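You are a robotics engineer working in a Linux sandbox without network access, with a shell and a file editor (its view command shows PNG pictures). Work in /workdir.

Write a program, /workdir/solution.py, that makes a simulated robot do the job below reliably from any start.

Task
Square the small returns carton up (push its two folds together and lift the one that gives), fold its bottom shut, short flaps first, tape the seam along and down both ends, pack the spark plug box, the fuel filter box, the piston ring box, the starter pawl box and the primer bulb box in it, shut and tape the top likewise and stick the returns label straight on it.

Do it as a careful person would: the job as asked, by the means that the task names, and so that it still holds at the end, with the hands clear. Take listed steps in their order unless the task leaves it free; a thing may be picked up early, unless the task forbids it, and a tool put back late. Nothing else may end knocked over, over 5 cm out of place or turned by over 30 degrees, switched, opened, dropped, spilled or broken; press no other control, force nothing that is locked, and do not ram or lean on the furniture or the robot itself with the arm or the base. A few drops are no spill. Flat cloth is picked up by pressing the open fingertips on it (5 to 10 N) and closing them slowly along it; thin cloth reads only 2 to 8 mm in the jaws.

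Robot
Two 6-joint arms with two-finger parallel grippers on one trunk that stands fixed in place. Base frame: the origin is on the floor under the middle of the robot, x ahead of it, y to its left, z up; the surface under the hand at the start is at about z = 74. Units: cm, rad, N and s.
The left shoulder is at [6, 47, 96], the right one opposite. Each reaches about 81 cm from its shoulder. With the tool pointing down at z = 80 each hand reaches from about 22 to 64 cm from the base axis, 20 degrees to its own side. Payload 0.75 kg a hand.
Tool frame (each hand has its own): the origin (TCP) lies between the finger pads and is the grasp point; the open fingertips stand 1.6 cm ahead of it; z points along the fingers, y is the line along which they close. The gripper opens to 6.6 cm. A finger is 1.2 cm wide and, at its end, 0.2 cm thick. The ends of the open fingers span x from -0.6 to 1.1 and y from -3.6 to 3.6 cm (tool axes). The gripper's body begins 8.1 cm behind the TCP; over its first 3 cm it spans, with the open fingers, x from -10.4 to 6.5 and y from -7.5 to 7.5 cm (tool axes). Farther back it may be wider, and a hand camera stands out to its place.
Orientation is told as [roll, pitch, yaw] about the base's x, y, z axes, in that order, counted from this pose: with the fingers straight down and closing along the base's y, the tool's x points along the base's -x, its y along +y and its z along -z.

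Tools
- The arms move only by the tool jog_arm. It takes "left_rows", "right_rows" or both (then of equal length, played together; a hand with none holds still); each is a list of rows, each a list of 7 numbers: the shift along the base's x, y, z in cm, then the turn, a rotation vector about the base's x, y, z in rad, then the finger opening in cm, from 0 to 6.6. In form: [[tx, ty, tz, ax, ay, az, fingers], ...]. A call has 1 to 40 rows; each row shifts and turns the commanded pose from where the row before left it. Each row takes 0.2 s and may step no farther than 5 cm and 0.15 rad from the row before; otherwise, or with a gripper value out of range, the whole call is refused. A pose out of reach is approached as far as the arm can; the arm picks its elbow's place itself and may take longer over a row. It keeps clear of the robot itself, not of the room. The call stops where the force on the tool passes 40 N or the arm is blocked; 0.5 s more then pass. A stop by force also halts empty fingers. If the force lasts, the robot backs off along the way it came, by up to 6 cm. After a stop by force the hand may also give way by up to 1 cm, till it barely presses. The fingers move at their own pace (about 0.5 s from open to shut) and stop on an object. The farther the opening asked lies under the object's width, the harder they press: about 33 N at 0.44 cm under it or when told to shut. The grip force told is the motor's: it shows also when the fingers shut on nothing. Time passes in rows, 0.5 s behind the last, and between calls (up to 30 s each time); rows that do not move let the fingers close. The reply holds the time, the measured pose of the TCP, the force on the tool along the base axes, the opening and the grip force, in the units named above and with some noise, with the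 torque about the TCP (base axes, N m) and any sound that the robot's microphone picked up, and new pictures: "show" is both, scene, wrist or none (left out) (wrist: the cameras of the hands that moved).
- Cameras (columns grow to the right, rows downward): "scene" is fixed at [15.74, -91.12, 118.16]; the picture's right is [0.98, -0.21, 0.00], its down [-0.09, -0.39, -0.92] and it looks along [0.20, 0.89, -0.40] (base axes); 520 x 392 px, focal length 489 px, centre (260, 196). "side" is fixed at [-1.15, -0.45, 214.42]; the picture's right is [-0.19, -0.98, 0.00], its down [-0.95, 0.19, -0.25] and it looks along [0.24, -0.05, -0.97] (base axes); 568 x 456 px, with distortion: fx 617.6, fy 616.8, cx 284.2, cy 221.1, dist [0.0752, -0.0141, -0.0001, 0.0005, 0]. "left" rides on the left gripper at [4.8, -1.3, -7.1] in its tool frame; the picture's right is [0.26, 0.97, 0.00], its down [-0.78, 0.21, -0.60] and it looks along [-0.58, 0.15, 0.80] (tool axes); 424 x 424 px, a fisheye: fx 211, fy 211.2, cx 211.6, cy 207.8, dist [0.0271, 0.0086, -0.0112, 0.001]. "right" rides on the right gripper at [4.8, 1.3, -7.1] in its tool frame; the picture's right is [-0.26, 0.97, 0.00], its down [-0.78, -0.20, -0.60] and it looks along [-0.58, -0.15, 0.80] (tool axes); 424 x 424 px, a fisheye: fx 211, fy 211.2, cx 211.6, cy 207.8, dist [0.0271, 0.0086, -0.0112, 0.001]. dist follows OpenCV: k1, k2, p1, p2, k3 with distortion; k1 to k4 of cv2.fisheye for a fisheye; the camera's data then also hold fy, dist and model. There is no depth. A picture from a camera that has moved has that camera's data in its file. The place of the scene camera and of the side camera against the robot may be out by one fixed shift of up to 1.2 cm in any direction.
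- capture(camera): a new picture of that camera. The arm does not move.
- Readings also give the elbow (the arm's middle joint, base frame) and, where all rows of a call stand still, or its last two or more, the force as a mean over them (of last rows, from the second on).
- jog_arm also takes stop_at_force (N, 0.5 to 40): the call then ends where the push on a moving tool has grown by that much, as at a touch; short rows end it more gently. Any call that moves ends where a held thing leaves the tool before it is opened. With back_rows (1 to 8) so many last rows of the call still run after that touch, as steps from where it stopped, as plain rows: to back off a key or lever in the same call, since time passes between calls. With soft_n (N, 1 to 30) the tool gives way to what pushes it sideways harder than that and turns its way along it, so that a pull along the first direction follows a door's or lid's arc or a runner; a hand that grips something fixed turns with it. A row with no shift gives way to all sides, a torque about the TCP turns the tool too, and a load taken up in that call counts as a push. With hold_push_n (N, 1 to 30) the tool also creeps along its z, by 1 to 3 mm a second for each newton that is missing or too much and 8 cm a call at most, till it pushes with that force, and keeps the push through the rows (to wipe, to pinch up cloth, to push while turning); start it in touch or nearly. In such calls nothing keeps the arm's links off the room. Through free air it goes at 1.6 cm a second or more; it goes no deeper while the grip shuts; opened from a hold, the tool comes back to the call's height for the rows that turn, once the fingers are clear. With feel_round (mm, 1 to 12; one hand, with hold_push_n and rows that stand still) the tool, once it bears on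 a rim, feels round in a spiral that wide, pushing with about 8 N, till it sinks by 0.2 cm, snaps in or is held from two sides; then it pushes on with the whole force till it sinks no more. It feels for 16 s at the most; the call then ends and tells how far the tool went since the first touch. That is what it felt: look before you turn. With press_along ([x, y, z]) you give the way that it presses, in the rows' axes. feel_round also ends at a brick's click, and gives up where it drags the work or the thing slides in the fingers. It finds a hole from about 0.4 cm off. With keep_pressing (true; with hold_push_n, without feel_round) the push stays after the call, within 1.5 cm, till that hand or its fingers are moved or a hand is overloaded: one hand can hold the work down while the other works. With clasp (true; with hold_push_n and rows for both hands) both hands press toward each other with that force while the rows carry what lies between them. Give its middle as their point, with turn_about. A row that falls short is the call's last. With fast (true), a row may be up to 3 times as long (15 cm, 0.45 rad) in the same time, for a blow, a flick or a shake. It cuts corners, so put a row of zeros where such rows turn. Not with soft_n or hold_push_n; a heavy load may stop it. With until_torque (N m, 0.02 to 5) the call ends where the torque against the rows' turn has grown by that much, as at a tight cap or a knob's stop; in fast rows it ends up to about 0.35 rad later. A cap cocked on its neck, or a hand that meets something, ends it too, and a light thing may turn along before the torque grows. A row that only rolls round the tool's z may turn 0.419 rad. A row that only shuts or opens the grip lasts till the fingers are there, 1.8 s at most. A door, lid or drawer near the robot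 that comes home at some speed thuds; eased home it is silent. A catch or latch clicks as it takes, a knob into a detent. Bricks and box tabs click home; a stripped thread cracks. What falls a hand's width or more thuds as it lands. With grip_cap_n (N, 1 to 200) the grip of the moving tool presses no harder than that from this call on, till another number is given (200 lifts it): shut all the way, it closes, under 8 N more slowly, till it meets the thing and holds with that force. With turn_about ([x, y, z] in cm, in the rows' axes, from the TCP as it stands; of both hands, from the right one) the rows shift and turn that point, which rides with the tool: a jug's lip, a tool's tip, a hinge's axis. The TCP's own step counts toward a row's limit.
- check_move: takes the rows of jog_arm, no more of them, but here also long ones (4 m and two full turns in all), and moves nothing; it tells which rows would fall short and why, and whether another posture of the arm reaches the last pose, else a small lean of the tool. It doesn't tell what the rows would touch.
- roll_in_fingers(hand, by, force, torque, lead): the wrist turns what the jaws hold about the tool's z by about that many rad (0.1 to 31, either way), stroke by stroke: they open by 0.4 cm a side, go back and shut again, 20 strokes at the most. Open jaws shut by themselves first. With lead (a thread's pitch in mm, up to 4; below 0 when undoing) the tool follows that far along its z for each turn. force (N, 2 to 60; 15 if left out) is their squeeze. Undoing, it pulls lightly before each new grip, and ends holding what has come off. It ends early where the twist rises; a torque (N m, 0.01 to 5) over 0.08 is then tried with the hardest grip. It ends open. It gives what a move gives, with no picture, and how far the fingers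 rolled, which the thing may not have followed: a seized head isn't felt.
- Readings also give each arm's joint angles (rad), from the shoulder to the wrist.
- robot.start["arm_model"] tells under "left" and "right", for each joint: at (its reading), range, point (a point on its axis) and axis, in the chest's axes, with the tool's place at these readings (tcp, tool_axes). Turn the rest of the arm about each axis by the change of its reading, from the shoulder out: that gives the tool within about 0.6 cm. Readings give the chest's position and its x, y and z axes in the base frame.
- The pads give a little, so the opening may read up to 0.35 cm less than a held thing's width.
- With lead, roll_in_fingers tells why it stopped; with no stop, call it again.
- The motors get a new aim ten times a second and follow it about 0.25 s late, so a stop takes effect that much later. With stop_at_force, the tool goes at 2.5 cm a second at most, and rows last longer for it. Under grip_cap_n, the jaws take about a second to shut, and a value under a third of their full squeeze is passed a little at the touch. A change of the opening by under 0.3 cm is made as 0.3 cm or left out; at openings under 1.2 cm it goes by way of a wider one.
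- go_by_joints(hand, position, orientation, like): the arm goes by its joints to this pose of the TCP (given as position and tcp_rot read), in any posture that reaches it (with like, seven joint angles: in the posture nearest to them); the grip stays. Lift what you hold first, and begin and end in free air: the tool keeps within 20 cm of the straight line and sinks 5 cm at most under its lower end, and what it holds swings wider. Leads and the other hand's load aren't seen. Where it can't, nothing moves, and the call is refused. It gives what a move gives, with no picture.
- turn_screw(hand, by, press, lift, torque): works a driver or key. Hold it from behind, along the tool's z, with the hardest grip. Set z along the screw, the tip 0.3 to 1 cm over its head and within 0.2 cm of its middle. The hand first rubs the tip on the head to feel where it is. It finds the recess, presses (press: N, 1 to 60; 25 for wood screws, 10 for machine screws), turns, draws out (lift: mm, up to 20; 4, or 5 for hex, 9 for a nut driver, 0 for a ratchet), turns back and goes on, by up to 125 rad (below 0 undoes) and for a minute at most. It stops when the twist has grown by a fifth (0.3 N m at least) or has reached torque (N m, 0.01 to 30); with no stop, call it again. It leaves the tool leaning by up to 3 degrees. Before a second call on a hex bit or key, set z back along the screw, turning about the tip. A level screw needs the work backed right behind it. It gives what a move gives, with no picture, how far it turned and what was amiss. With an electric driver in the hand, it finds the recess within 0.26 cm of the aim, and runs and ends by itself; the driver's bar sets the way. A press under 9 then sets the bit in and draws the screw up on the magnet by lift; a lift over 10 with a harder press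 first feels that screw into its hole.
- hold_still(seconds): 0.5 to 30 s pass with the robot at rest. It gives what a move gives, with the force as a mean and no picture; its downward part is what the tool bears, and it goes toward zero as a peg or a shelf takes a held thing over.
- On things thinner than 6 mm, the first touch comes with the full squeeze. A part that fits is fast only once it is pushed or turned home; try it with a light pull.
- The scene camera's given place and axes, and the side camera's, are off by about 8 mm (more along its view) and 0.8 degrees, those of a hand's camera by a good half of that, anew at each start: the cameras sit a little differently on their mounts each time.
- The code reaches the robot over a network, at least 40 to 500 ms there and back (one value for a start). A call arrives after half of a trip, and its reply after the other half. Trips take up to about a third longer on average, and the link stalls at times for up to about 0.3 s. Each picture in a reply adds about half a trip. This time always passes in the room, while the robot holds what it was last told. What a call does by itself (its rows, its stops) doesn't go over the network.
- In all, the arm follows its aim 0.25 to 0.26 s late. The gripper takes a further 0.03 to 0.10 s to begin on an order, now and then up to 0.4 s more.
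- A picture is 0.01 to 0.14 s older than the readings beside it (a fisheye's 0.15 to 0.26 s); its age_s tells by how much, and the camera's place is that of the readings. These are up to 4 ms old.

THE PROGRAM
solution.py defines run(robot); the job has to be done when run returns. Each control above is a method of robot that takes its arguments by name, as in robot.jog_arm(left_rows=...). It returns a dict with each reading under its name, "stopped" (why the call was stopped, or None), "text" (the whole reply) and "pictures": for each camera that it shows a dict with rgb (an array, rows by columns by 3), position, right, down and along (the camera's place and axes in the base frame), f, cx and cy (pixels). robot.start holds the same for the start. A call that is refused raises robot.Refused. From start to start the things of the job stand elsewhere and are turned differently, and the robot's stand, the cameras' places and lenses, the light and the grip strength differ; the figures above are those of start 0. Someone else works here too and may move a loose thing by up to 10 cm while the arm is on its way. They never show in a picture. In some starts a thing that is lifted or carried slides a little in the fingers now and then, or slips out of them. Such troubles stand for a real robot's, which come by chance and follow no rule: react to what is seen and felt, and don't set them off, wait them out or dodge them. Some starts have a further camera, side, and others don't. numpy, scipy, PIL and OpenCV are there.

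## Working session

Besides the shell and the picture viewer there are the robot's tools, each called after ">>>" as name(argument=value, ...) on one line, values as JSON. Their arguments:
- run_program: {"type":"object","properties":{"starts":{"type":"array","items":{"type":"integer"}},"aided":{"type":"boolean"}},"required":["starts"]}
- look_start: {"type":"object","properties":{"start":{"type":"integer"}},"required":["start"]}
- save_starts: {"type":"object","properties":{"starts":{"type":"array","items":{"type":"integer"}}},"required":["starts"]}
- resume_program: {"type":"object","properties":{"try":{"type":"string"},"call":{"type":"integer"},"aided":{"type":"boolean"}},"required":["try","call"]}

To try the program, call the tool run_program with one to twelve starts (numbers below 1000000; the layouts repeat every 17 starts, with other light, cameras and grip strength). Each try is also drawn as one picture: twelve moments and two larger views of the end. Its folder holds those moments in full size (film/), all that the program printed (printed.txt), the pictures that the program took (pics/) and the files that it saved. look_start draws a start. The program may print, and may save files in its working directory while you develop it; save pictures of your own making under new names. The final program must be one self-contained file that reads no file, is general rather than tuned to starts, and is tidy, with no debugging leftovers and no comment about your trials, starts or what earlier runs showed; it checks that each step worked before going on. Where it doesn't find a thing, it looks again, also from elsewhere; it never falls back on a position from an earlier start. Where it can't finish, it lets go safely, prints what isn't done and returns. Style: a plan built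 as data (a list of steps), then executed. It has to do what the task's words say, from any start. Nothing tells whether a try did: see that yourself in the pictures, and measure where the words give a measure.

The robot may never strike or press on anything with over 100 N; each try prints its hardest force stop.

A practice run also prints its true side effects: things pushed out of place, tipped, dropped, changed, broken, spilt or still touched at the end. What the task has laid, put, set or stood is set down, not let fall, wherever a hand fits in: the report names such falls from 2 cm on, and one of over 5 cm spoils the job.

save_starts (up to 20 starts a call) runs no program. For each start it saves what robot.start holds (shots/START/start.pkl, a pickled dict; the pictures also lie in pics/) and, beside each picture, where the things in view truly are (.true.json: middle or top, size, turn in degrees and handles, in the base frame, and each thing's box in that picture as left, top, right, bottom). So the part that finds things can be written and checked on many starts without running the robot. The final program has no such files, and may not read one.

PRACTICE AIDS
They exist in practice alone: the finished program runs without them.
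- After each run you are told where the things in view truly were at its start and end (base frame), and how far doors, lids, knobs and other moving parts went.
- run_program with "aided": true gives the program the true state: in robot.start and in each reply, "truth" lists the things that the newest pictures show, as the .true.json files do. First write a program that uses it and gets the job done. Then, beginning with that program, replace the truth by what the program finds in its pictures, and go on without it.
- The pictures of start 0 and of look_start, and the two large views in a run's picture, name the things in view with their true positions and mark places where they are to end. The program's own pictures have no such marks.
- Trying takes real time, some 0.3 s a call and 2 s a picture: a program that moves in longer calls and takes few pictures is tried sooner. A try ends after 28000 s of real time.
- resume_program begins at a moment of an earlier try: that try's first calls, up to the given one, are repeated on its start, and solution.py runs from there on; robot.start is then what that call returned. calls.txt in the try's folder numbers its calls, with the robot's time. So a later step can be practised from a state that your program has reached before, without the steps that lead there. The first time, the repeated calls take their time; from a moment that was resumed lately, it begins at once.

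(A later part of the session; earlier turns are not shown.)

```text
truly, at the end (base frame, cm): small returns carton middle [45.6, 7.2, 79.4], turned -58.0 degrees; spark plug box middle [42.2, 3.0, 75.8], turned -147.0 degrees; small returns carton inside top [39.1, 3.1, 75.0], turned -58.0 degrees; fuel filter box middle [40.3, 7.4, 76.6], turned -146.0 degrees; piston ring box middle [32.6, 5.3, 75.9], turned -147.0 degrees; starter pawl box middle [39.1, -4.3, 76.1], turned -148.0 degrees; returns label middle [36.7, 1.2, 84.7], turned -148.0 degrees; small returns carton left top flap middle [35.4, 9.2, 84.0], turned to 91.7 degrees (shut 90.0, open 0.0); small returns carton back top flap middle [36.1, 0.6, 84.5], turned to 90.3 degrees (shut 90.0, open 0.0); small returns carton left wall middle [33.3, 12.3, 79.4], turned to 87.7 degrees (shut 90.0, open 0.0); small returns carton right top flap middle [43.0, -3.5, 84.1], turned to 90.0 degrees (shut 90.0, open 0.0); small returns carton front top flap middle [42.4, 5.2, 84.5], turned to 90.3 degrees (shut 90.0, open 0.0); small returns carton back wall middle [32.9, -1.5, 79.4], turned to 92.3 degrees (shut 90.0, open 0.0); small returns carton right wall middle [45.2, -6.6, 79.4], turned to 87.7 degrees (shut 90.0, open 0.0); small returns carton left bottom flap middle [35.4, 9.2, 74.7], turned to 89.7 degrees (shut 90.0, open 0.0); small returns carton back bottom flap middle [36.1, 0.6, 74.4], turned to 90.0 degrees (shut 90.0, open 0.0)
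truly, parts that move: small returns carton left wall turns from 90 (shut) to 0 (open) degrees: 2 at the start, 2 to 133.8 on the way, 87.7 at the end; small returns carton left bottom flap turns from 90 (shut) to 0 (open) degrees: 0 at the start, 0 to 153.1 on the way, 89.7 at the end; small returns carton left top flap turns from 90 (shut) to 0 (open) degrees: 0 at the start, 0 to 151.7 on the way, 91.7 at the end; small returns carton front bottom flap turns from 90 (shut) to 0 (open) degrees: 0 at the start, -1.4 to 90.4 on the way, 90 at the end; small returns carton back bottom flap turns from 90 (shut) to 0 (open) degrees: 0 at the start, -1.5 to 90.4 on the way, 90 at the end; small returns carton front top flap turns from 90 (shut) to 0 (open) degrees: 0 at the start, -49.3 to 90.4 on the way, 90.3 at the end; small returns carton back wall turns from 90 (shut) to 0 (open) degrees: 178 at the start, 46.2 to 178 on the way, 92.3 at the end; small returns carton back top flap turns from 90 (shut) to 0 (open) degrees: 0 at the start, -50.3 to 90.4 on the way, 90.3 at the end
ready[mat [42.  6.]] stand[a74] square[a98] short1[/87/90; /93/92] long1[/53/50] tape1[ok|###......; ok|ok] spread[/-23/-22] short2[/56/1; /56/54; /90/92] long2[/50/51] tape2[ok|####....#; ok|ok] END label3 #742 t1468

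start 102: the program ran to its end; ended at 1679 s after 807 calls; force stops 0; side effects: none; picture: runs/074_start102/film.png
truly, at the start (base frame, cm): small returns carton middle [45.1, 3.2, 74.4], turned -96.0 degrees; spark plug box middle [31.5, 33.0, 75.3], turned 164.0 degrees; small returns carton inside top [40.7, 3.6, 82.0], turned -96.0 degrees; fuel filter box middle [41.8, 29.2, 75.7], turned -172.0 degrees; piston ring box middle [31.0, -32.0, 75.0], turned -162.0 degrees; starter pawl box middle [32.7, -45.3, 75.2], turned -3.0 degrees; primer bulb box middle [44.4, -26.9, 75.6], turned -94.0 degrees; returns label middle [57.5, 33.2, 81.5], turned -53.0 degrees; small returns carton back bottom flap middle [34.8, -10.9, 75.3], turned to 0.0 degrees (shut 90.0, open 0.0); small returns carton back wall middle [43.6, -11.8, 75.3], turned to 178.0 degrees (shut 90.0, open 0.0); small returns carton left bottom flap middle [37.0, 7.5, 75.0], turned to 0.0 degrees (shut 90.0, open 0.0); small returns carton front bottom flap middle [36.2, 4.0, 74.4], turned to 0.0 degrees (shut 90.0, open 0.0); small returns carton left wall middle [45.4, 6.6, 75.0], turned to 2.0 degrees (shut 90.0, open 0.0); small returns carton back top flap middle [52.5, -12.6, 75.3], turned to 0.0 degrees (shut 90.0, open 0.0); small returns carton left top flap middle [53.9, 5.8, 75.0], turned to 0.0 degrees (shut 90.0, open 0.0); small returns carton front top flap middle [53.9, 2.3, 74.4], turned to 0.0 degrees (shut 90.0, open 0.0)
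truly, at the end (base frame, cm): small returns carton middle [45.2, 7.6, 79.4], turned -58.0 degrees; spark plug box middle [42.0, 3.2, 75.8], turned 34.0 degrees; small returns carton inside top [38.8, 3.4, 75.0], turned -58.0 degrees; starter pawl box middle [39.1, -3.8, 76.1], turned 36.0 degrees; primer bulb box middle [34.5, 0.3, 76.1], turned 123.0 degrees; returns label middle [36.3, 1.5, 84.7], turned -147.0 degrees; small returns carton left top flap middle [35.1, 9.5, 83.9], turned to 93.1 degrees (shut 90.0, open 0.0); small returns carton back top flap middle [35.8, 0.8, 84.5], turned to 90.3 degrees (shut 90.0, open 0.0); small returns carton left wall middle [32.9, 12.6, 79.4], turned to 87.4 degrees (shut 90.0, open 0.0); small returns carton right top flap middle [42.7, -3.1, 84.0], turned to 92.1 degrees (shut 90.0, open 0.0); small returns carton front top flap middle [42.0, 5.5, 84.5], turned to 90.3 degrees (shut 90.0, open 0.0); small returns carton back wall middle [32.6, -1.2, 79.4], turned to 92.6 degrees (shut 90.0, open 0.0); small returns carton right wall middle [44.9, -6.3, 79.4], turned to 87.4 degrees (shut 90.0, open 0.0); small returns carton left bottom flap middle [35.1, 9.5, 74.7], turned to 89.7 degrees (shut 90.0, open 0.0); small returns carton back bottom flap middle [35.8, 0.8, 74.4], turned to 90.0 degrees (shut 90.0, open 0.0); small returns carton front bottom flap middle [42.0, 5.5, 74.4], turned to 90.0 degrees (shut 90.0, open 0.0)
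truly, parts that move: small returns carton back bottom flap turns from 90 (shut) to 0 (open) degrees: 0 at the start, -1.5 to 90.4 on the way, 90 at the end; small returns carton back wall turns from 90 (shut) to 0 (open) degrees: 178 at the start, 45.7 to 178 on the way, 92.6 at the end; small returns carton left bottom flap turns from 90 (shut) to 0 (open) degrees: 0 at the start, 0 to 153.2 on the way, 89.7 at the end; small returns carton front bottom flap turns from 90 (shut) to 0 (open) degrees: 0 at the start, -1.4 to 90.4 on the way, 90 at the end; small returns carton left wall turns from 90 (shut) to 0 (open) degrees: 2 at the start, 2 to 134.3 on the way, 87.4 at the end; small returns carton back top flap turns from 90 (shut) to 0 (open) degrees: 0 at the start, -56 to 90.4 on the way, 90.3 at the end; small returns carton left top flap turns from 90 (shut) to 0 (open) degrees: 0 at the start, 0 to 153.7 on the way, 93.1 at the end; small returns carton front top flap turns from 90 (shut) to 0 (open) degrees: 0 at the start, -47.6 to 90.4 on the way, 90.3 at the end
Trying to tape the top seam: the tape gun has slid in the fingers.
ready[mat [43.  1.]] stand[a73] square[a98] short1[/87/92; /93/93] long1[/51/51] tape1[gun slid [0.9 0.1 1. ]; ok|###......; ok|ok] spread[/-26/-21] short2[/55/1; /55/54; /87/94; /93/94] long2[/53/53] tape2[GUN MISSEEN [ 0.  -0.1  0.7] s0.41; ok|###.....#; ok|ok] END label3 #807 t1679

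start 103: the program ran to its end; ended at 1693 s after 821 calls; force stops 0; side effects: none; picture: runs/074_start103/film.png
truly, at the start (base frame, cm): small returns carton middle [41.2, 9.0, 74.4], turned -101.0 degrees; spark plug box middle [42.3, 30.4, 75.4], turned -99.0 degrees; small returns carton inside top [36.8, 9.9, 82.0], turned -101.0 degrees; fuel filter box middle [34.2, 49.3, 75.7], turned 3.0 degrees; piston ring box middle [31.2, -24.3, 75.0], turned 103.0 degrees; starter pawl box middle [35.1, -42.4, 75.2], turned -14.0 degrees; primer bulb box middle [41.1, -24.6, 75.6], turned -73.0 degrees; returns label middle [53.2, 40.4, 81.5], turned -114.0 degrees; small returns carton back bottom flap middle [29.5, -3.9, 75.3], turned to 0.0 degrees (shut 90.0, open 0.0); small returns carton left bottom flap middle [33.5, 14.2, 75.0], turned to 0.0 degrees (shut 90.0, open 0.0); small returns carton left wall middle [41.9, 12.5, 75.0], turned to 2.0 degrees (shut 90.0, open 0.0); label feeder middle [55.5, 39.3, 77.7], turned -114.0 degrees; small returns carton back wall middle [38.2, -5.7, 75.3], turned to 178.0 degrees (shut 90.0, open 0.0); small returns carton front bottom flap middle [32.5, 10.8, 74.4], turned to 0.0 degrees (shut 90.0, open 0.0); small returns carton left top flap middle [50.2, 10.8, 75.0], turned to 0.0 degrees (shut 90.0, open 0.0); small returns carton back top flap middle [46.9, -7.4, 75.3], turned to 0.0 degrees (shut 90.0, open 0.0)
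truly, at the end (base frame, cm): small returns carton middle [45.3, 7.0, 79.4], turned -58.0 degrees; spark plug box middle [42.1, 2.7, 75.8], turned 31.0 degrees; small returns carton inside top [38.8, 3.0, 75.0], turned -58.0 degrees; fuel filter box middle [40.1, 7.0, 76.5], turned -145.0 degrees; piston ring box middle [32.6, 5.3, 75.9], turned 33.0 degrees; starter pawl box middle [39.4, -4.6, 76.1], turned 33.0 degrees; primer bulb box middle [34.4, 0.4, 76.1], turned -148.0 degrees; returns label middle [36.4, 0.8, 84.7], turned -147.0 degrees; small returns carton left top flap middle [35.2, 9.0, 84.1], turned to 90.0 degrees (shut 90.0, open 0.0); small returns carton back top flap middle [35.9, 0.4, 84.5], turned to 90.3 degrees (shut 90.0, open 0.0); small returns carton left wall middle [33.0, 12.2, 79.4], turned to 87.4 degrees (shut 90.0, open 0.0); small returns carton right top flap middle [42.7, -3.7, 84.0], turned to 91.1 degrees (shut 90.0, open 0.0); small returns carton front top flap middle [42.1, 5.0, 84.5], turned to 90.2 degrees (shut 90.0, open 0.0); small returns carton back wall middle [32.6, -1.7, 79.4], turned to 92.6 degrees (shut 90.0, open 0.0); small returns carton right wall middle [44.9, -6.8, 79.4], turned to 87.4 degrees (shut 90.0, open 0.0); small returns carton left bottom flap middle [35.2, 9.0, 74.7], turned to 89.7 degrees (shut 90.0, open 0.0)
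truly, parts that move: small returns carton back bottom flap turns from 90 (shut) to 0 (open) degrees: 0 at the start, -1.5 to 90.4 on the way, 90 at the end; small returns carton left bottom flap turns from 90 (shut) to 0 (open) degrees: 0 at the start, 0 to 153 on the way, 89.7 at the end; small returns carton left wall turns from 90 (shut) to 0 (open) degrees: 2 at the start, 2 to 132.7 on the way, 87.4 at the end; small returns carton back wall turns from 90 (shut) to 0 (open) degrees: 178 at the start, 47.3 to 178 on the way, 92.6 at the end; small returns carton front bottom flap turns from 90 (shut) to 0 (open) degrees: 0 at the start, -1.4 to 90.4 on the way, 90 at the end; small returns carton left top flap turns from 90 (shut) to 0 (open) degrees: 0 at the start, 0 to 148.2 on the way, 90 at the end; small returns carton back top flap turns from 90 (shut) to 0 (open) degrees: 0 at the start, -54.2 to 90.4 on the way, 90.3 at the end; small returns carton front top flap turns from 90 (shut) to 0 (open) degrees: 0 at the start, -48.5 to 90.3 on the way, 90.2 at the end
Trying to tape the top seam: stopped in row 14 (right hand): the held thing left the tool; the commanded pose is now the measured one.
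ready[mat [42.  6.]] stand[a71] square[a96] short1[/88/92; /93/93] long1[/53/50] tape1[ok|####.....; ok|ok] spread[/-26/-21] short2[/55/0; /55/49; /93/92] long2[/52/49] tape2[#528 stopped in row 14 (right hand): the held thing left the tool ; 57,-23,-7,77,0,-0; 57,-24,11,77,0,-0; gun slid [ 0.8 -0.2  1.2]; ok|###.....#; ok|ok] END label3 #821 t1693

start 104: the program ran to its end; ended at 1698 s after 876 calls; force stops 0; side effects: none; picture: runs/074_start104/film.png
truly, at the start (base frame, cm): spark plug box middle [42.3, 27.4, 75.3], turned 0.0 degrees; small returns carton inside top [40.1, 5.0, 82.0], turned -104.0 degrees; fuel filter box middle [36.3, 40.3, 75.7], turned 101.0 degrees; piston ring box middle [32.3, -28.7, 75.0], turned -71.0 degrees; starter pawl box middle [37.2, -44.4, 75.2], turned -83.0 degrees; primer bulb box middle [41.4, -25.3, 75.6], turned -69.0 degrees; returns label middle [57.6, 35.9, 81.5], turned -70.0 degrees; small returns carton back wall middle [40.8, -10.6, 75.3], turned to 178.0 degrees (shut 90.0, open 0.0); small returns carton right wall middle [39.9, -14.0, 74.6], turned to 2.0 degrees (shut 90.0, open 0.0); small returns carton back bottom flap middle [32.2, -8.4, 75.3], turned to 0.0 degrees (shut 90.0, open 0.0); small returns carton back top flap middle [49.4, -12.8, 75.3], turned to 0.0 degrees (shut 90.0, open 0.0); small returns carton right bottom flap middle [31.7, -11.9, 74.6], turned to -0.0 degrees (shut 90.0, open 0.0); small returns carton right top flap middle [48.2, -16.1, 74.6], turned to -0.0 degrees (shut 90.0, open 0.0); small returns carton front bottom flap middle [35.8, 6.1, 74.4], turned to 0.0 degrees (shut 90.0, open 0.0); small returns carton front top flap middle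 [53.0, 1.8, 74.4], turned to 0.0 degrees (shut 90.0, open 0.0); small returns carton left wall middle [45.3, 7.3, 75.0], turned to 2.0 degrees (shut 90.0, open 0.0)
truly, at the end (base frame, cm): small returns carton middle [48.1, 7.1, 79.4], turned -58.0 degrees; spark plug box middle [44.8, 3.0, 75.8], turned -148.0 degrees; small returns carton inside top [41.6, 3.1, 75.0], turned -58.0 degrees; fuel filter box middle [43.1, 7.1, 76.5], turned -146.0 degrees; piston ring box middle [34.7, 5.8, 75.9], turned -142.0 degrees; starter pawl box middle [42.0, -4.2, 76.1], turned -148.0 degrees; primer bulb box middle [37.4, 0.2, 76.1], turned 32.0 degrees; returns label middle [39.2, 1.3, 84.7], turned -147.0 degrees; small returns carton left top flap middle [38.0, 9.2, 83.9], turned to 92.9 degrees (shut 90.0, open 0.0); small returns carton back top flap middle [38.7, 0.5, 84.5], turned to 90.3 degrees (shut 90.0, open 0.0); small returns carton right top flap middle [45.5, -3.5, 84.1], turned to 90.6 degrees (shut 90.0, open 0.0); small returns carton left wall middle [35.9, 12.3, 79.4], turned to 87.4 degrees (shut 90.0, open 0.0); small returns carton back wall middle [35.4, -1.5, 79.4], turned to 92.6 degrees (shut 90.0, open 0.0); small returns carton front top flap middle [44.9, 5.1, 84.5], turned to 90.3 degrees (shut 90.0, open 0.0); small returns carton right wall middle [47.6, -6.7, 79.4], turned to 87.4 degrees (shut 90.0, open 0.0); small returns carton left bottom flap middle [38.0, 9.2, 74.7], turned to 89.7 degrees (shut 90.0, open 0.0)
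truly, parts that move: small returns carton back wall turns from 90 (shut) to 0 (open) degrees: 178 at the start, 47 to 178 on the way, 92.6 at the end; small returns carton right wall turns from 90 (shut) to 0 (open) degrees: 2 at the start, 2 to 133 on the way, 87.4 at the end; small returns carton back bottom flap turns from 90 (shut) to 0 (open) degrees: 0 at the start, -1.5 to 90.4 on the way, 90 at the end; small returns carton back top flap turns from 90 (shut) to 0 (open) degrees: 0 at the start, -48.9 to 90.4 on the way, 90.3 at the end; small returns carton right bottom flap turns from 90 (shut) to 0 (open) degrees: -0 at the start, -0 to 153 on the way, 89.7 at the end; small returns carton right top flap turns from 90 (shut) to 0 (open) degrees: -0 at the start, -0 to 148.5 on the way, 90.6 at the end; small returns carton front bottom flap turns from 90 (shut) to 0 (open) degrees: 0 at the start, -1.4 to 90.4 on the way, 90 at the end; small returns carton front top flap turns from 90 (shut) to 0 (open) degrees: 0 at the start, -45.7 to 90.4 on the way, 90.3 at the end
Trying to tape the top seam: the tape gun has slid in the fingers.
ready[mat [48.  1.]] stand[a72] square[a97] short1[/89/89; /90/93] long1[/53/50] tape1[ok|###......; ok|ok] spread[/-22/-20] short2[/53/1; /53/54; MISSEEN [0.1 0. ] yaw0 ang0 flap-5 s0.52; /91/94] long2[/53/50] tape2[GUN MISSEEN [-0.  -0.4  1.1] s0.38; ok|####....#; ##.######|ok; ok|ok] END label3 #876 t1698

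start 105: the program ran to its end; ended at 1482 s after 750 calls; force stops 0; side effects: none; picture: runs/074_start105/film.png
truly, at the start (base frame, cm): small returns carton middle [36.3, 9.3, 74.4], turned -87.0 degrees; spark plug box middle [26.2, 36.3, 75.3], turned 157.0 degrees; small returns carton inside top [31.9, 9.1, 82.0], turned -87.0 degrees; fuel filter box middle [36.2, 43.5, 75.7], turned -115.0 degrees; piston ring box middle [38.4, -43.6, 75.0], turned -100.0 degrees; starter pawl box middle [23.6, -29.5, 75.2], turned -80.0 degrees; primer bulb box middle [31.8, -22.7, 75.6], turned -105.0 degrees; returns label middle [48.6, 39.1, 81.5], turned -90.0 degrees; small returns carton back wall middle [37.0, -5.7, 75.3], turned to 178.0 degrees (shut 90.0, open 0.0); small returns carton back bottom flap middle [28.2, -6.1, 75.3], turned to 0.0 degrees (shut 90.0, open 0.0); small returns carton left wall middle [36.2, 12.8, 75.0], turned to 2.0 degrees (shut 90.0, open 0.0); small returns carton left bottom flap middle [27.7, 12.4, 75.0], turned to 0.0 degrees (shut 90.0, open 0.0); small returns carton left top flap middle [44.6, 13.2, 75.0], turned to 0.0 degrees (shut 90.0, open 0.0); small returns carton back top flap middle [45.9, -5.3, 75.3], turned to 0.0 degrees (shut 90.0, open 0.0); small returns carton front bottom flap middle [27.4, 8.9, 74.4], turned to 0.0 degrees (shut 90.0, open 0.0); small returns carton front top flap middle [45.2, 9.7, 74.4], turned to 0.0 degrees (shut 90.0, open 0.0)
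truly, at the end (base frame, cm): small returns carton middle [42.6, 7.0, 79.4], turned -58.0 degrees; spark plug box middle [39.1, 3.9, 75.8], turned 34.0 degrees; small returns carton inside top [36.1, 2.9, 75.0], turned -58.0 degrees; fuel filter box middle [37.0, 6.9, 76.5], turned 34.0 degrees; piston ring box middle [29.3, 5.3, 75.9], turned -149.0 degrees; starter pawl box middle [35.8, -4.0, 76.1], turned 32.0 degrees; primer bulb box middle [32.0, 0.6, 76.1], turned 123.0 degrees; returns label middle [33.6, 0.8, 84.7], turned -149.0 degrees; small returns carton left top flap middle [32.5, 8.9, 83.9], turned to 93.1 degrees (shut 90.0, open 0.0); small returns carton back top flap middle [33.2, 0.3, 84.5], turned to 90.3 degrees (shut 90.0, open 0.0); small returns carton right top flap middle [40.1, -3.7, 84.1], turned to 90.5 degrees (shut 90.0, open 0.0); small returns carton left wall middle [30.3, 12.1, 79.4], turned to 87.6 degrees (shut 90.0, open 0.0); small returns carton back wall middle [29.9, -1.7, 79.4], turned to 92.4 degrees (shut 90.0, open 0.0); small returns carton front top flap middle [39.4, 4.9, 84.5], turned to 90.3 degrees (shut 90.0, open 0.0); small returns carton right wall middle [42.2, -6.9, 79.4], turned to 87.6 degrees (shut 90.0, open 0.0); small returns carton left bottom flap middle [32.5, 8.9, 74.7], turned to 89.7 degrees (shut 90.0, open 0.0)
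truly, parts that move: small returns carton back wall turns from 90 (shut) to 0 (open) degrees: 178 at the start, 45 to 178 on the way, 92.4 at the end; small returns carton back bottom flap turns from 90 (shut) to 0 (open) degrees: 0 at the start, -1.4 to 90.3 on the way, 90 at the end; small returns carton left wall turns from 90 (shut) to 0 (open) degrees: 2 at the start, 2 to 135 on the way, 87.6 at the end; small returns carton left bottom flap turns from 90 (shut) to 0 (open) degrees: 0 at the start, 0 to 148.5 on the way, 89.7 at the end; small returns carton left top flap turns from 90 (shut) to 0 (open) degrees: 0 at the start, 0 to 153.8 on the way, 93.1 at the end; small returns carton back top flap turns from 90 (shut) to 0 (open) degrees: 0 at the start, -51.1 to 90.4 on the way, 90.3 at the end; small returns carton front bottom flap turns from 90 (shut) to 0 (open) degrees: 0 at the start, -1.3 to 90.3 on the way, 90 at the end; small returns carton front top flap turns from 90 (shut) to 0 (open) degrees: 0 at the start, -47.8 to 90.4 on the way, 90.3 at the end
ready[mat [37.  6.]] stand[a75] square[a99] short1[/90/89] long1[/45/50] tape1[ok|###......; ok|ok] spread[/-23/-20] piston[moved piston [ 8.6 -3.7  1.2]] short2[/56/1; /56/53; MISSEEN [0.1 0. ] yaw-0 ang1 flap-5 s0.43; /89/92; /91/94] long2[/53/53] tape2[ok|####....#; ok|ok] END label3 #750 t1482

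start 106: the program ran to its end; ended at 1445 s after 714 calls; force stops 0; side effects: none; picture: runs/074_start106/film.png
truly, at the start (base frame, cm): small returns carton middle [44.0, 10.3, 74.4], turned -84.0 degrees; spark plug box middle [36.2, 46.0, 75.3], turned 42.0 degrees; small returns carton inside top [39.6, 9.8, 82.0], turned -84.0 degrees; fuel filter box middle [29.5, 30.5, 75.7], turned -3.0 degrees; piston ring box middle [29.7, -22.9, 75.0], turned 47.0 degrees; starter pawl box middle [32.0, -32.2, 75.2], turned 131.0 degrees; primer bulb box middle [40.9, -22.3, 75.6], turned -67.0 degrees; returns label middle [60.4, 35.5, 81.5], turned -61.0 degrees; small returns carton left wall middle [43.6, 13.7, 75.0], turned to 2.0 degrees (shut 90.0, open 0.0); small returns carton left bottom flap middle [35.2, 12.8, 75.0], turned to 0.0 degrees (shut 90.0, open 0.0); small returns carton left top flap middle [52.0, 14.7, 75.0], turned to 0.0 degrees (shut 90.0, open 0.0); label feeder middle [62.6, 36.8, 77.7], turned -61.0 degrees; small returns carton back bottom flap middle [36.9, -5.6, 75.3], turned to 0.0 degrees (shut 90.0, open 0.0); small returns carton front bottom flap middle [35.2, 9.3, 74.4], turned to 0.0 degrees (shut 90.0, open 0.0); small returns carton front top flap middle [52.8, 11.3, 74.4], turned to 0.0 degrees (shut 90.0, open 0.0); small returns carton right bottom flap middle [37.6, -9.1, 74.6], turned to -0.0 degrees (shut 90.0, open 0.0)
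truly, at the end (base frame, cm): small returns carton middle [45.2, 6.6, 79.4], turned -55.0 degrees; spark plug box middle [42.1, 2.1, 75.8], turned -145.0 degrees; small returns carton inside top [38.9, 2.3, 75.0], turned -55.0 degrees; fuel filter box middle [40.0, 6.5, 76.5], turned -143.0 degrees; piston ring box middle [32.7, 4.3, 75.9], turned -63.0 degrees; starter pawl box middle [39.7, -5.1, 76.1], turned 35.0 degrees; primer bulb box middle [35.1, -0.7, 76.1], turned 35.0 degrees; returns label middle [36.1, 0.5, 84.7], turned -146.0 degrees; small returns carton left top flap middle [35.0, 8.2, 83.9], turned to 92.9 degrees (shut 90.0, open 0.0); small returns carton back top flap middle [36.1, -0.4, 84.5], turned to 90.3 degrees (shut 90.0, open 0.0); small returns carton left wall middle [32.7, 11.2, 79.4], turned to 87.4 degrees (shut 90.0, open 0.0); small returns carton right top flap middle [43.2, -4.1, 84.0], turned to 92.2 degrees (shut 90.0, open 0.0); small returns carton back wall middle [33.0, -2.6, 79.4], turned to 92.6 degrees (shut 90.0, open 0.0); small returns carton front top flap middle [42.1, 4.5, 84.5], turned to 90.3 degrees (shut 90.0, open 0.0); small returns carton right wall middle [45.4, -7.2, 79.4], turned to 87.4 degrees (shut 90.0, open 0.0); small returns carton left bottom flap middle [35.0, 8.2, 74.7], turned to 89.7 degrees (shut 90.0, open 0.0)
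truly, parts that move: small returns carton left wall turns from 90 (shut) to 0 (open) degrees: 2 at the start, 2 to 133.4 on the way, 87.4 at the end; small returns carton left bottom flap turns from 90 (shut) to 0 (open) degrees: 0 at the start, 0 to 153.4 on the way, 89.7 at the end; small returns carton left top flap turns from 90 (shut) to 0 (open) degrees: 0 at the start, 0 to 153.3 on the way, 92.9 at the end; small returns carton back bottom flap turns from 90 (shut) to 0 (open) degrees: 0 at the start, -1.5 to 90.4 on the way, 90 at the end; small returns carton front bottom flap turns from 90 (shut) to 0 (open) degrees: 0 at the start, -1.4 to 90.4 on the way, 90 at the end; small returns carton front top flap turns from 90 (shut) to 0 (open) degrees: 0 at the start, -49.5 to 90.4 on the way, 90.3 at the end; small returns carton right bottom flap turns from 90 (shut) to 0 (open) degrees: -0 at the start, -0 to 153.1 on the way, 89.7 at the end; small returns carton back wall turns from 90 (shut) to 0 (open) degrees: 178 at the start, 46.6 to 178 on the way, 92.6 at the end
ready[mat [42.  6.]] stand[a73] square[a98] short1[/88/91; /93/93] long1[/53/50] tape1[ok|####.....; ok|ok] spread[/-24/-22] piston[moved piston [ 4.4  0.2 -4.9]] short2[/58/0; /58/54; /93/93] long2[/53/50] tape2[ok|####....#; ok|ok] END label3 #714 t1445

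start 107: the program ran to its end; ended at 1546 s after 757 calls; force stops 0; side effects: none; picture: runs/074_start107/film.png
truly, at the start (base frame, cm): small returns carton middle [48.0, 1.0, 74.4], turned -115.0 degrees; spark plug box middle [34.9, 33.7, 75.3], turned -127.0 degrees; small returns carton inside top [44.0, 2.9, 82.0], turned -115.0 degrees; fuel filter box middle [44.3, 36.3, 75.7], turned -160.0 degrees; piston ring box middle [35.0, -25.9, 75.0], turned -96.0 degrees; starter pawl box middle [37.1, -46.1, 75.2], turned 17.0 degrees; primer bulb box middle [37.4, -38.0, 75.6], turned 86.0 degrees; returns label middle [61.9, 33.6, 81.5], turned -85.0 degrees; small returns carton back wall middle [41.6, -12.6, 75.3], turned to 178.0 degrees (shut 90.0, open 0.0); small returns carton right bottom flap middle [32.4, -12.1, 74.6], turned to -0.0 degrees (shut 90.0, open 0.0); small returns carton back bottom flap middle [33.6, -8.8, 75.3], turned to 0.0 degrees (shut 90.0, open 0.0); small returns carton back top flap middle [49.6, -16.4, 75.3], turned to 0.0 degrees (shut 90.0, open 0.0); small returns carton left bottom flap middle [41.9, 7.8, 75.0], turned to 0.0 degrees (shut 90.0, open 0.0); small returns carton front bottom flap middle [40.0, 4.8, 74.4], turned to 0.0 degrees (shut 90.0, open 0.0); small returns carton left wall middle [49.5, 4.1, 75.0], turned to 2.0 degrees (shut 90.0, open 0.0); red tape gun middle [58.4, -31.1, 76.9], turned 10.0 degrees
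truly, at the end (base frame, cm): small returns carton middle [48.2, 7.4, 79.4], turned -58.0 degrees; spark plug box middle [44.8, 3.0, 75.8], turned 32.0 degrees; small returns carton inside top [41.7, 3.3, 75.0], turned -58.0 degrees; fuel filter box middle [43.0, 7.7, 76.6], turned 34.0 degrees; piston ring box middle [34.9, 6.1, 75.9], turned 122.0 degrees; primer bulb box middle [37.4, 0.7, 76.1], turned 30.0 degrees; returns label middle [39.4, 1.4, 84.7], turned -147.0 degrees; small returns carton left top flap middle [38.0, 9.4, 83.9], turned to 93.1 degrees (shut 90.0, open 0.0); small returns carton back top flap middle [38.7, 0.8, 84.5], turned to 90.4 degrees (shut 90.0, open 0.0); small returns carton left wall middle [35.9, 12.5, 79.4], turned to 87.8 degrees (shut 90.0, open 0.0); small returns carton right top flap middle [45.6, -3.3, 84.0], turned to 91.9 degrees (shut 90.0, open 0.0); small returns carton front top flap middle [45.0, 5.3, 84.5], turned to 90.3 degrees (shut 90.0, open 0.0); small returns carton back wall middle [35.5, -1.3, 79.4], turned to 92.2 degrees (shut 90.0, open 0.0); small returns carton right wall middle [47.8, -6.4, 79.4], turned to 87.8 degrees (shut 90.0, open 0.0); small returns carton left bottom flap middle [38.0, 9.4, 74.7], turned to 89.7 degrees (shut 90.0, open 0.0); small returns carton back bottom flap middle [38.7, 0.8, 74.4], turned to 90.0 degrees (shut 90.0, open 0.0)
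truly, parts that move: small returns carton back wall turns from 90 (shut) to 0 (open) degrees: 178 at the start, 45 to 178 on the way, 92.2 at the end; small returns carton right bottom flap turns from 90 (shut) to 0 (open) degrees: -0 at the start, -0 to 152.8 on the way, 89.7 at the end; small returns carton back bottom flap turns from 90 (shut) to 0 (open) degrees: 0 at the start, -1.5 to 90.5 on the way, 90 at the end; small returns carton back top flap turns from 90 (shut) to 0 (open) degrees: 0 at the start, -53.9 to 90.4 on the way, 90.4 at the end; small returns carton left bottom flap turns from 90 (shut) to 0 (open) degrees: 0 at the start, 0 to 152.4 on the way, 89.7 at the end; small returns carton front bottom flap turns from 90 (shut) to 0 (open) degrees: 0 at the start, -1.4 to 90.5 on the way, 90 at the end; small returns carton left wall turns from 90 (shut) to 0 (open) degrees: 2 at the start, 2 to 135 on the way, 87.8 at the end; small returns carton front top flap turns from 90 (shut) to 0 (open) degrees: 0 at the start, -48.8 to 90.5 on the way, 90.3 at the end
ready[mat [47.  1.]] stand[a74] square[a98] short1[/88/92; /93/93] long1[/53/48] tape1[ok|###......; ok|ok] spread[/-25/-22] spark[moved spark  [1.1 6.6 2.9]] short2[/56/1; /56/49; /92/93] long2[/53/51] tape2[ok|####.....; ok|ok] END label3 #757 t1546

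start 108: the program ran to its end; ended at 1697 s after 715 calls; force stops 0; side effects: none; picture: runs/074_start108/film.png
truly, at the start (base frame, cm): small returns carton middle [45.4, 12.6, 74.4], turned -76.0 degrees; spark plug box middle [31.7, 45.7, 75.3], turned 146.0 degrees; small returns carton inside top [41.1, 11.5, 82.0], turned -76.0 degrees; fuel filter box middle [40.7, 32.1, 75.7], turned -123.0 degrees; piston ring box middle [31.5, -22.4, 75.0], turned -79.0 degrees; starter pawl box middle [30.8, -31.2, 75.2], turned -94.0 degrees; primer bulb box middle [37.8, -39.0, 75.6], turned 86.0 degrees; returns label middle [52.6, 39.0, 81.5], turned -121.0 degrees; small returns carton left bottom flap middle [36.3, 13.8, 75.0], turned to 0.0 degrees (shut 90.0, open 0.0); small returns carton back bottom flap middle [40.6, -4.2, 75.3], turned to 0.0 degrees (shut 90.0, open 0.0); small returns carton left wall middle [44.5, 16.0, 75.0], turned to 2.0 degrees (shut 90.0, open 0.0); small returns carton front bottom flap middle [36.8, 10.3, 74.4], turned to 0.0 degrees (shut 90.0, open 0.0); small returns carton left top flap middle [52.8, 18.1, 75.0], turned to 0.0 degrees (shut 90.0, open 0.0); label feeder middle [54.8, 37.7, 77.7], turned -121.0 degrees; small returns carton back wall middle [49.2, -1.9, 75.3], turned to 178.0 degrees (shut 90.0, open 0.0); small returns carton front top flap middle [54.0, 14.8, 74.4], turned to 0.0 degrees (shut 90.0, open 0.0)
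truly, at the end (base frame, cm): small returns carton middle [45.6, 7.3, 79.4], turned -58.0 degrees; spark plug box middle [42.5, 2.9, 75.8], turned 32.0 degrees; small returns carton inside top [39.1, 3.2, 75.0], turned -58.0 degrees; fuel filter box middle [40.5, 7.3, 76.5], turned -146.0 degrees; piston ring box middle [32.6, 5.7, 75.9], turned 34.0 degrees; starter pawl box middle [39.1, -3.7, 76.1], turned -149.0 degrees; primer bulb box middle [34.9, 0.5, 76.1], turned 32.0 degrees; returns label middle [36.8, 1.4, 84.7], turned -147.0 degrees; small returns carton left top flap middle [35.5, 9.3, 83.9], turned to 93.0 degrees (shut 90.0, open 0.0); small returns carton back top flap middle [36.2, 0.6, 84.5], turned to 90.3 degrees (shut 90.0, open 0.0); small returns carton left wall middle [33.4, 12.4, 79.4], turned to 87.5 degrees (shut 90.0, open 0.0); small returns carton right top flap middle [43.0, -3.4, 84.0], turned to 91.5 degrees (shut 90.0, open 0.0); small returns carton front top flap middle [42.4, 5.2, 84.5], turned to 90.3 degrees (shut 90.0, open 0.0); small returns carton back wall middle [32.9, -1.4, 79.4], turned to 92.5 degrees (shut 90.0, open 0.0); small returns carton right wall middle [45.2, -6.6, 79.4], turned to 87.5 degrees (shut 90.0, open 0.0); small returns carton left bottom flap middle [35.5, 9.3, 74.7], turned to 89.7 degrees (shut 90.0, open 0.0)
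truly, parts that move: small returns carton left bottom flap turns from 90 (shut) to 0 (open) degrees: 0 at the start, 0 to 152.8 on the way, 89.7 at the end; small returns carton back bottom flap turns from 90 (shut) to 0 (open) degrees: 0 at the start, -1.5 to 90.4 on the way, 90 at the end; small returns carton left wall turns from 90 (shut) to 0 (open) degrees: 2 at the start, 2 to 135 on the way, 87.5 at the end; small returns carton front bottom flap turns from 90 (shut) to 0 (open) degrees: 0 at the start, -1.4 to 90.4 on the way, 90 at the end; small returns carton left top flap turns from 90 (shut) to 0 (open) degrees: 0 at the start, 0 to 153.7 on the way, 93 at the end; small returns carton back wall turns from 90 (shut) to 0 (open) degrees: 178 at the start, 45 to 178 on the way, 92.5 at the end; small returns carton front top flap turns from 90 (shut) to 0 (open) degrees: 0 at the start, -48.7 to 90.4 on the way, 90.3 at the end; small returns carton right bottom flap turns from 90 (shut) to 0 (open) degrees: -0 at the start, -0 to 153.2 on the way, 89.8 at the end
ready[mat [42.  6.]] stand[a73] square[a99] short1[/85/91; /93/93] long1[/52/50] tape1[ok|###......; ok|ok] spread[/-24/-22] short2[/53/1; /53/55; /92/94] long2[/53/51] tape2[ok|####....#; ok|ok] END label3 #715 t1697

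start 109: the program ran to its end; ended at 1692 s after 779 calls; force stops 0; side effects: none; picture: runs/074_start109/film.png
truly, at the start (base frame, cm): small returns carton middle [41.7, 0.2, 74.4], turned -72.0 degrees; spark plug box middle [35.0, 43.2, 75.3], turned 165.0 degrees; small returns carton inside top [37.4, -1.2, 82.1], turned -72.0 degrees; fuel filter box middle [29.5, 34.4, 75.7], turned 8.0 degrees; piston ring box middle [24.3, -25.4, 75.0], turned 45.0 degrees; starter pawl box middle [25.9, -40.3, 75.2], turned -37.0 degrees; primer bulb box middle [33.8, -28.0, 75.6], turned -103.0 degrees; returns label middle [49.0, 34.7, 81.5], turned -88.0 degrees; small returns carton left bottom flap middle [32.5, 1.0, 75.0], turned to 0.0 degrees (shut 90.0, open 0.0); small returns carton left wall middle [40.6, 3.5, 75.0], turned to 2.0 degrees (shut 90.0, open 0.0); small returns carton back bottom flap middle [37.7, -16.8, 75.3], turned to 0.0 degrees (shut 90.0, open 0.0); small returns carton front bottom flap middle [33.2, -2.5, 74.4], turned to 0.0 degrees (shut 90.0, open 0.0); small returns carton left top flap middle [48.7, 6.1, 75.0], turned to 0.0 degrees (shut 90.0, open 0.0); small returns carton back wall middle [46.2, -14.1, 75.3], turned to 178.0 degrees (shut 90.0, open 0.0); small returns carton front top flap middle [50.1, 2.8, 74.4], turned to 0.0 degrees (shut 90.0, open 0.0); small returns carton back top flap middle [54.7, -11.5, 75.3], turned to 0.0 degrees (shut 90.0, open 0.0)
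truly, at the end (base frame, cm): small returns carton middle [42.2, 7.4, 79.4], turned -58.0 degrees; spark plug box middle [39.0, 2.6, 75.8], turned 32.0 degrees; small returns carton inside top [35.7, 3.3, 75.0], turned -58.0 degrees; fuel filter box middle [36.9, 7.5, 76.5], turned -146.0 degrees; piston ring box middle [28.9, 6.0, 75.9], turned 123.0 degrees; starter pawl box middle [36.0, -4.6, 76.1], turned 34.0 degrees; primer bulb box middle [31.5, 0.4, 76.1], turned 122.0 degrees; returns label middle [33.2, 1.4, 84.7], turned -147.0 degrees; small returns carton left top flap middle [32.0, 9.3, 84.0], turned to 91.5 degrees (shut 90.0, open 0.0); small returns carton back top flap middle [32.8, 0.7, 84.5], turned to 90.3 degrees (shut 90.0, open 0.0); small returns carton left wall middle [29.8, 12.4, 79.4], turned to 87.5 degrees (shut 90.0, open 0.0); small returns carton right top flap middle [39.7, -3.3, 84.0], turned to 92.2 degrees (shut 90.0, open 0.0); small returns carton front top flap middle [38.9, 5.3, 84.5], turned to 90.3 degrees (shut 90.0, open 0.0); small returns carton back wall middle [29.5, -1.4, 79.4], turned to 92.5 degrees (shut 90.0, open 0.0); small returns carton right wall middle [41.8, -6.5, 79.4], turned to 87.5 degrees (shut 90.0, open 0.0); small returns carton left bottom flap middle [32.0, 9.3, 74.7], turned to 89.7 degrees (shut 90.0, open 0.0)
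truly, parts that move: small returns carton left bottom flap turns from 90 (shut) to 0 (open) degrees: 0 at the start, 0 to 147.8 on the way, 89.7 at the end; small returns carton left wall turns from 90 (shut) to 0 (open) degrees: 2 at the start, 2 to 133.2 on the way, 87.5 at the end; small returns carton back bottom flap turns from 90 (shut) to 0 (open) degrees: 0 at the start, -1.5 to 90.4 on the way, 90 at the end; small returns carton front bottom flap turns from 90 (shut) to 0 (open) degrees: 0 at the start, -1.4 to 90.4 on the way, 90 at the end; small returns carton left top flap turns from 90 (shut) to 0 (open) degrees: 0 at the start, 0 to 151.4 on the way, 91.5 at the end; small returns carton back wall turns from 90 (shut) to 0 (open) degrees: 178 at the start, 46.8 to 178 on the way, 92.5 at the end; small returns carton front top flap turns from 90 (shut) to 0 (open) degrees: 0 at the start, -50.1 to 90.4 on the way, 90.3 at the end; small returns carton back top flap turns from 90 (shut) to 0 (open) degrees: 0 at the start, -55.6 to 90.4 on the way, 90.3 at the end
Trying to tape the top seam: stopped in row 27 (right hand): the held thing left the tool; the commanded pose is now the measured one.
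ready[mat [37.  1.]] stand[a73] square[a97] short1[/90/93] long1[/53/50] tape1[GUN MISSEEN [ 0.2 -0.5  0.7] s0.47; ok|####.....; ok|ok] spread[/-26/-23] short2[/54/1; /54/57; /93/92] long2[/48/50] tape2[#502 stopped in row 27 (right hand): the held thing left the tool ; 61,-24,-85,77,0,0; 53,-31,9,77,-0,0; ok|####....#; ok|ok] END label3 #779 t1692

start 110: the program ran to its end; ended at 1422 s after 731 calls; force stops 0; side effects: none; picture: runs/074_start110/film.png
truly, at the start (base frame, cm): small returns carton middle [42.0, 11.6, 74.4], turned -78.0 degrees; spark plug box middle [28.6, 40.2, 75.3], turned -65.0 degrees; small returns carton inside top [37.6, 10.7, 82.0], turned -78.0 degrees; fuel filter box middle [43.2, 37.0, 75.7], turned -46.0 degrees; piston ring box middle [30.2, -23.0, 75.0], turned -11.0 degrees; starter pawl box middle [29.1, -30.6, 75.2], turned 13.0 degrees; primer bulb box middle [31.9, -41.1, 75.6], turned -17.0 degrees; returns label middle [58.3, 35.8, 81.5], turned -69.0 degrees; small returns carton left wall middle [41.3, 15.0, 75.0], turned to 2.0 degrees (shut 90.0, open 0.0); small returns carton left bottom flap middle [33.0, 13.3, 75.0], turned to 0.0 degrees (shut 90.0, open 0.0); small returns carton back bottom flap middle [36.4, -4.9, 75.3], turned to 0.0 degrees (shut 90.0, open 0.0); small returns carton front bottom flap middle [33.3, 9.7, 74.4], turned to 0.0 degrees (shut 90.0, open 0.0); small returns carton left top flap middle [49.6, 16.8, 75.0], turned to 0.0 degrees (shut 90.0, open 0.0); small returns carton front top flap middle [50.7, 13.4, 74.4], turned to 0.0 degrees (shut 90.0, open 0.0); small returns carton back wall middle [45.1, -3.1, 75.3], turned to 178.0 degrees (shut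 90.0, open 0.0); label feeder middle [60.8, 36.8, 77.7], turned -69.0 degrees
truly, at the end (base frame, cm): small returns carton middle [45.6, 7.0, 79.4], turned -58.0 degrees; spark plug box middle [42.4, 2.9, 75.8], turned 33.0 degrees; small returns carton inside top [39.1, 2.9, 75.0], turned -58.0 degrees; fuel filter box middle [40.1, 6.8, 76.5], turned -146.0 degrees; piston ring box middle [32.5, 5.0, 75.9], turned 123.0 degrees; starter pawl box middle [39.4, -4.7, 76.1], turned 32.0 degrees; primer bulb box middle [35.1, 0.1, 76.1], turned -58.0 degrees; returns label middle [36.5, 1.0, 84.7], turned -147.0 degrees; small returns carton left top flap middle [35.4, 9.0, 84.1], turned to 90.0 degrees (shut 90.0, open 0.0); small returns carton back top flap middle [36.1, 0.4, 84.5], turned to 90.3 degrees (shut 90.0, open 0.0); small returns carton left wall middle [33.2, 12.1, 79.4], turned to 87.8 degrees (shut 90.0, open 0.0); small returns carton right top flap middle [43.0, -3.7, 84.0], turned to 91.1 degrees (shut 90.0, open 0.0); small returns carton back wall middle [32.8, -1.7, 79.4], turned to 92.2 degrees (shut 90.0, open 0.0); small returns carton front top flap middle [42.3, 4.9, 84.5], turned to 90.2 degrees (shut 90.0, open 0.0); small returns carton right wall middle [45.2, -6.8, 79.4], turned to 87.8 degrees (shut 90.0, open 0.0); small returns carton left bottom flap middle [35.4, 9.0, 74.7], turned to 89.7 degrees (shut 90.0, open 0.0)
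truly, parts that move: small returns carton left wall turns from 90 (shut) to 0 (open) degrees: 2 at the start, 2 to 133.9 on the way, 87.8 at the end; small returns carton left bottom flap turns from 90 (shut) to 0 (open) degrees: 0 at the start, 0 to 151.4 on the way, 89.7 at the end; small returns carton back bottom flap turns from 90 (shut) to 0 (open) degrees: 0 at the start, -1.5 to 90.4 on the way, 90 at the end; small returns carton front bottom flap turns from 90 (shut) to 0 (open) degrees: 0 at the start, -1.4 to 90.4 on the way, 90 at the end; small returns carton left top flap turns from 90 (shut) to 0 (open) degrees: 0 at the start, 0 to 147.2 on the way, 90 at the end; small returns carton front top flap turns from 90 (shut) to 0 (open) degrees: 0 at the start, -46.7 to 90.4 on the way, 90.2 at the end; small returns carton back wall turns from 90 (shut) to 0 (open) degrees: 178 at the start, 46.1 to 178 on the way, 92.2 at the end; small returns carton back top flap turns from 90 (shut) to 0 (open) degrees: 0 at the start, -57 to 90.4 on the way, 90.3 at the end
ready[mat [42.  6.]] stand[a74] square[a98] short1[/92/89] long1[/50/49] tape1[ok|###......; ok|ok] spread[/-26/-21] short2[/58/0; /58/55; /92/89] long2[/53/51] tape2[ok|####....#; GUN MISSEEN [ 0.  -0.2  0.6] s0.50; ok|ok] END label3 #731 t1422
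```

```bash
cd /workdir && cp -r src src_074 && ls runs/074_start109/ runs/074_start109/film | head -40 && python -c "
from PIL import Image
im=Image.open('runs/074_start109/film.png');print(im.size)"
```

```text
runs/074_start109/:
calls.txt
film
film.png
log.txt
pics
printed.txt
solution.py
views.pkl

runs/074_start109/film:
00_0s.png
01_40s.png
02_94s.png
03_147s.png
04_266s.png
05_389s.png
06_602s.png
07_831s.png
08_1079s.png
09_1264s.png
10_1481s.png
11_1692s.png
(1280, 1000)
```

View /workdir/runs/074_start109/film.png

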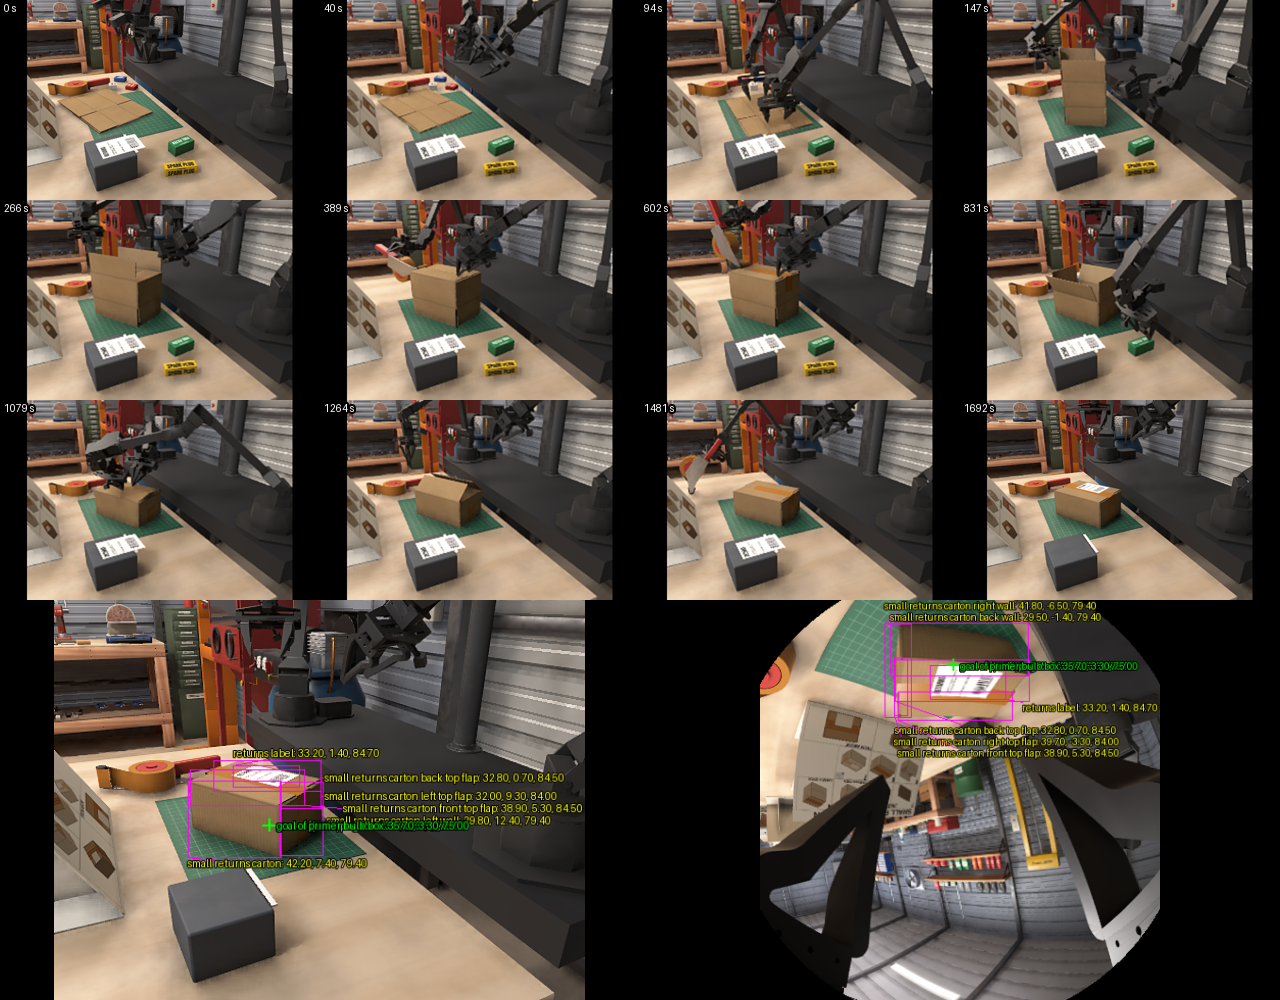

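```bash
cd /workdir && ls runs/074_start109/pics | tail -12; cat mont.py; python - <<'E'
from PIL import Image
import glob
fs=sorted(glob.glob('runs/074_start109/pics/*_left.png'))
print(len(fs), fs[-3:])
E
sed -n 1,60p src/a_geometry.py
```

```text
795_right.json
795_right.png
799_right.json
799_right.png
832_left.json
832_left.png
833_right.json
833_right.png
834_left.json
834_left.png
835_right.json
835_right.png
import sys,cv2,numpy as np,glob,os
# usage: mont.py run scale cols item...   item = name[:x0,y0,x1,y1]; name like 006_scene or glob; -> view/a.png
run,sc,cols=sys.argv[1],float(sys.argv[2]),int(sys.argv[3])
d=glob.glob(f"/workdir/runs/{int(run.split(chr(95))[0]):03d}_"+("start"+run.split(chr(95))[1] if chr(95) in run else "*"))[0]
ims=[]
for it in sys.argv[4:]:
    crop=None;sl=None
    if ':' in it: it,c=it.split(':'); crop=list(map(int,c.split(',')))
    if '@' in it: it,sl=it.split('@')
    fs=sorted(glob.glob(it+'.png' if it.startswith('/') else f'{d}/{it}.png' if '/' in it else f'{d}/pics/{it}.png'))
    if sl: fs=eval('fs['+sl.replace('~',':')+']'); fs=[fs] if isinstance(fs,str) else fs
    if not fs: print('missing',it)
    for f in fs:
        im=cv2.imread(f)
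        if crop: im=im[crop[1]:crop[3],crop[0]:crop[2]]
        im=cv2.resize(im,None,fx=sc,fy=sc,interpolation=cv2.INTER_CUBIC if sc>1 else cv2.INTER_AREA)
        cv2.putText(im,f.split('/')[-1][:-4],(3,14),0,0.5,(0,255,255),1)
        ims.append(im)
H=max(i.shape[0] for i in ims);W=max(i.shape[1] for i in ims)
rows=(len(ims)+cols-1)//cols
M=np.zeros((H*rows,W*min(cols,len(ims)),3),np.uint8)
for k,i in enumerate(ims): M[k//cols*H:k//cols*H+i.shape[0],k%cols*W:k%cols*W+i.shape[1]]=i
cv2.imwrite('/workdir/view/a.png',M); print(M.shape)
80 ['runs/074_start109/pics/794_left.png', 'runs/074_start109/pics/832_left.png', 'runs/074_start109/pics/834_left.png']
import collections
import copy
import itertools
import math
import re

import cv2
import numpy as np
from scipy.optimize import least_squares, minimize
from scipy.spatial.transform import Rotation

# ---------------------------------------------------------------- geometry

EX, EY, EZ = np.eye(3)
TABLE, MAT = 74.0, 74.2


class Failed(Exception):
    """A step could not be done."""


class Stopped(Failed):
    """The robot broke a move off."""


def vec(*values):
    return np.array(values, float)


def norm(v):
    return float(np.linalg.norm(v))


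def unit(v):
    return np.asarray(v, float) / norm(v)


def sind(deg):
    return math.sin(math.radians(deg))


def cosd(deg):
    return math.cos(math.radians(deg))


def wrap(deg, period=360):
    return (deg + period / 2) % period - period / 2


def heading(deg):
    return vec(cosd(deg), sind(deg), 0)


def azimuth(v):
    return math.degrees(math.atan2(v[1], v[0]))


def turned(rotvec):
    return Rotation.from_rotvec(rotvec).as_matrix()
```

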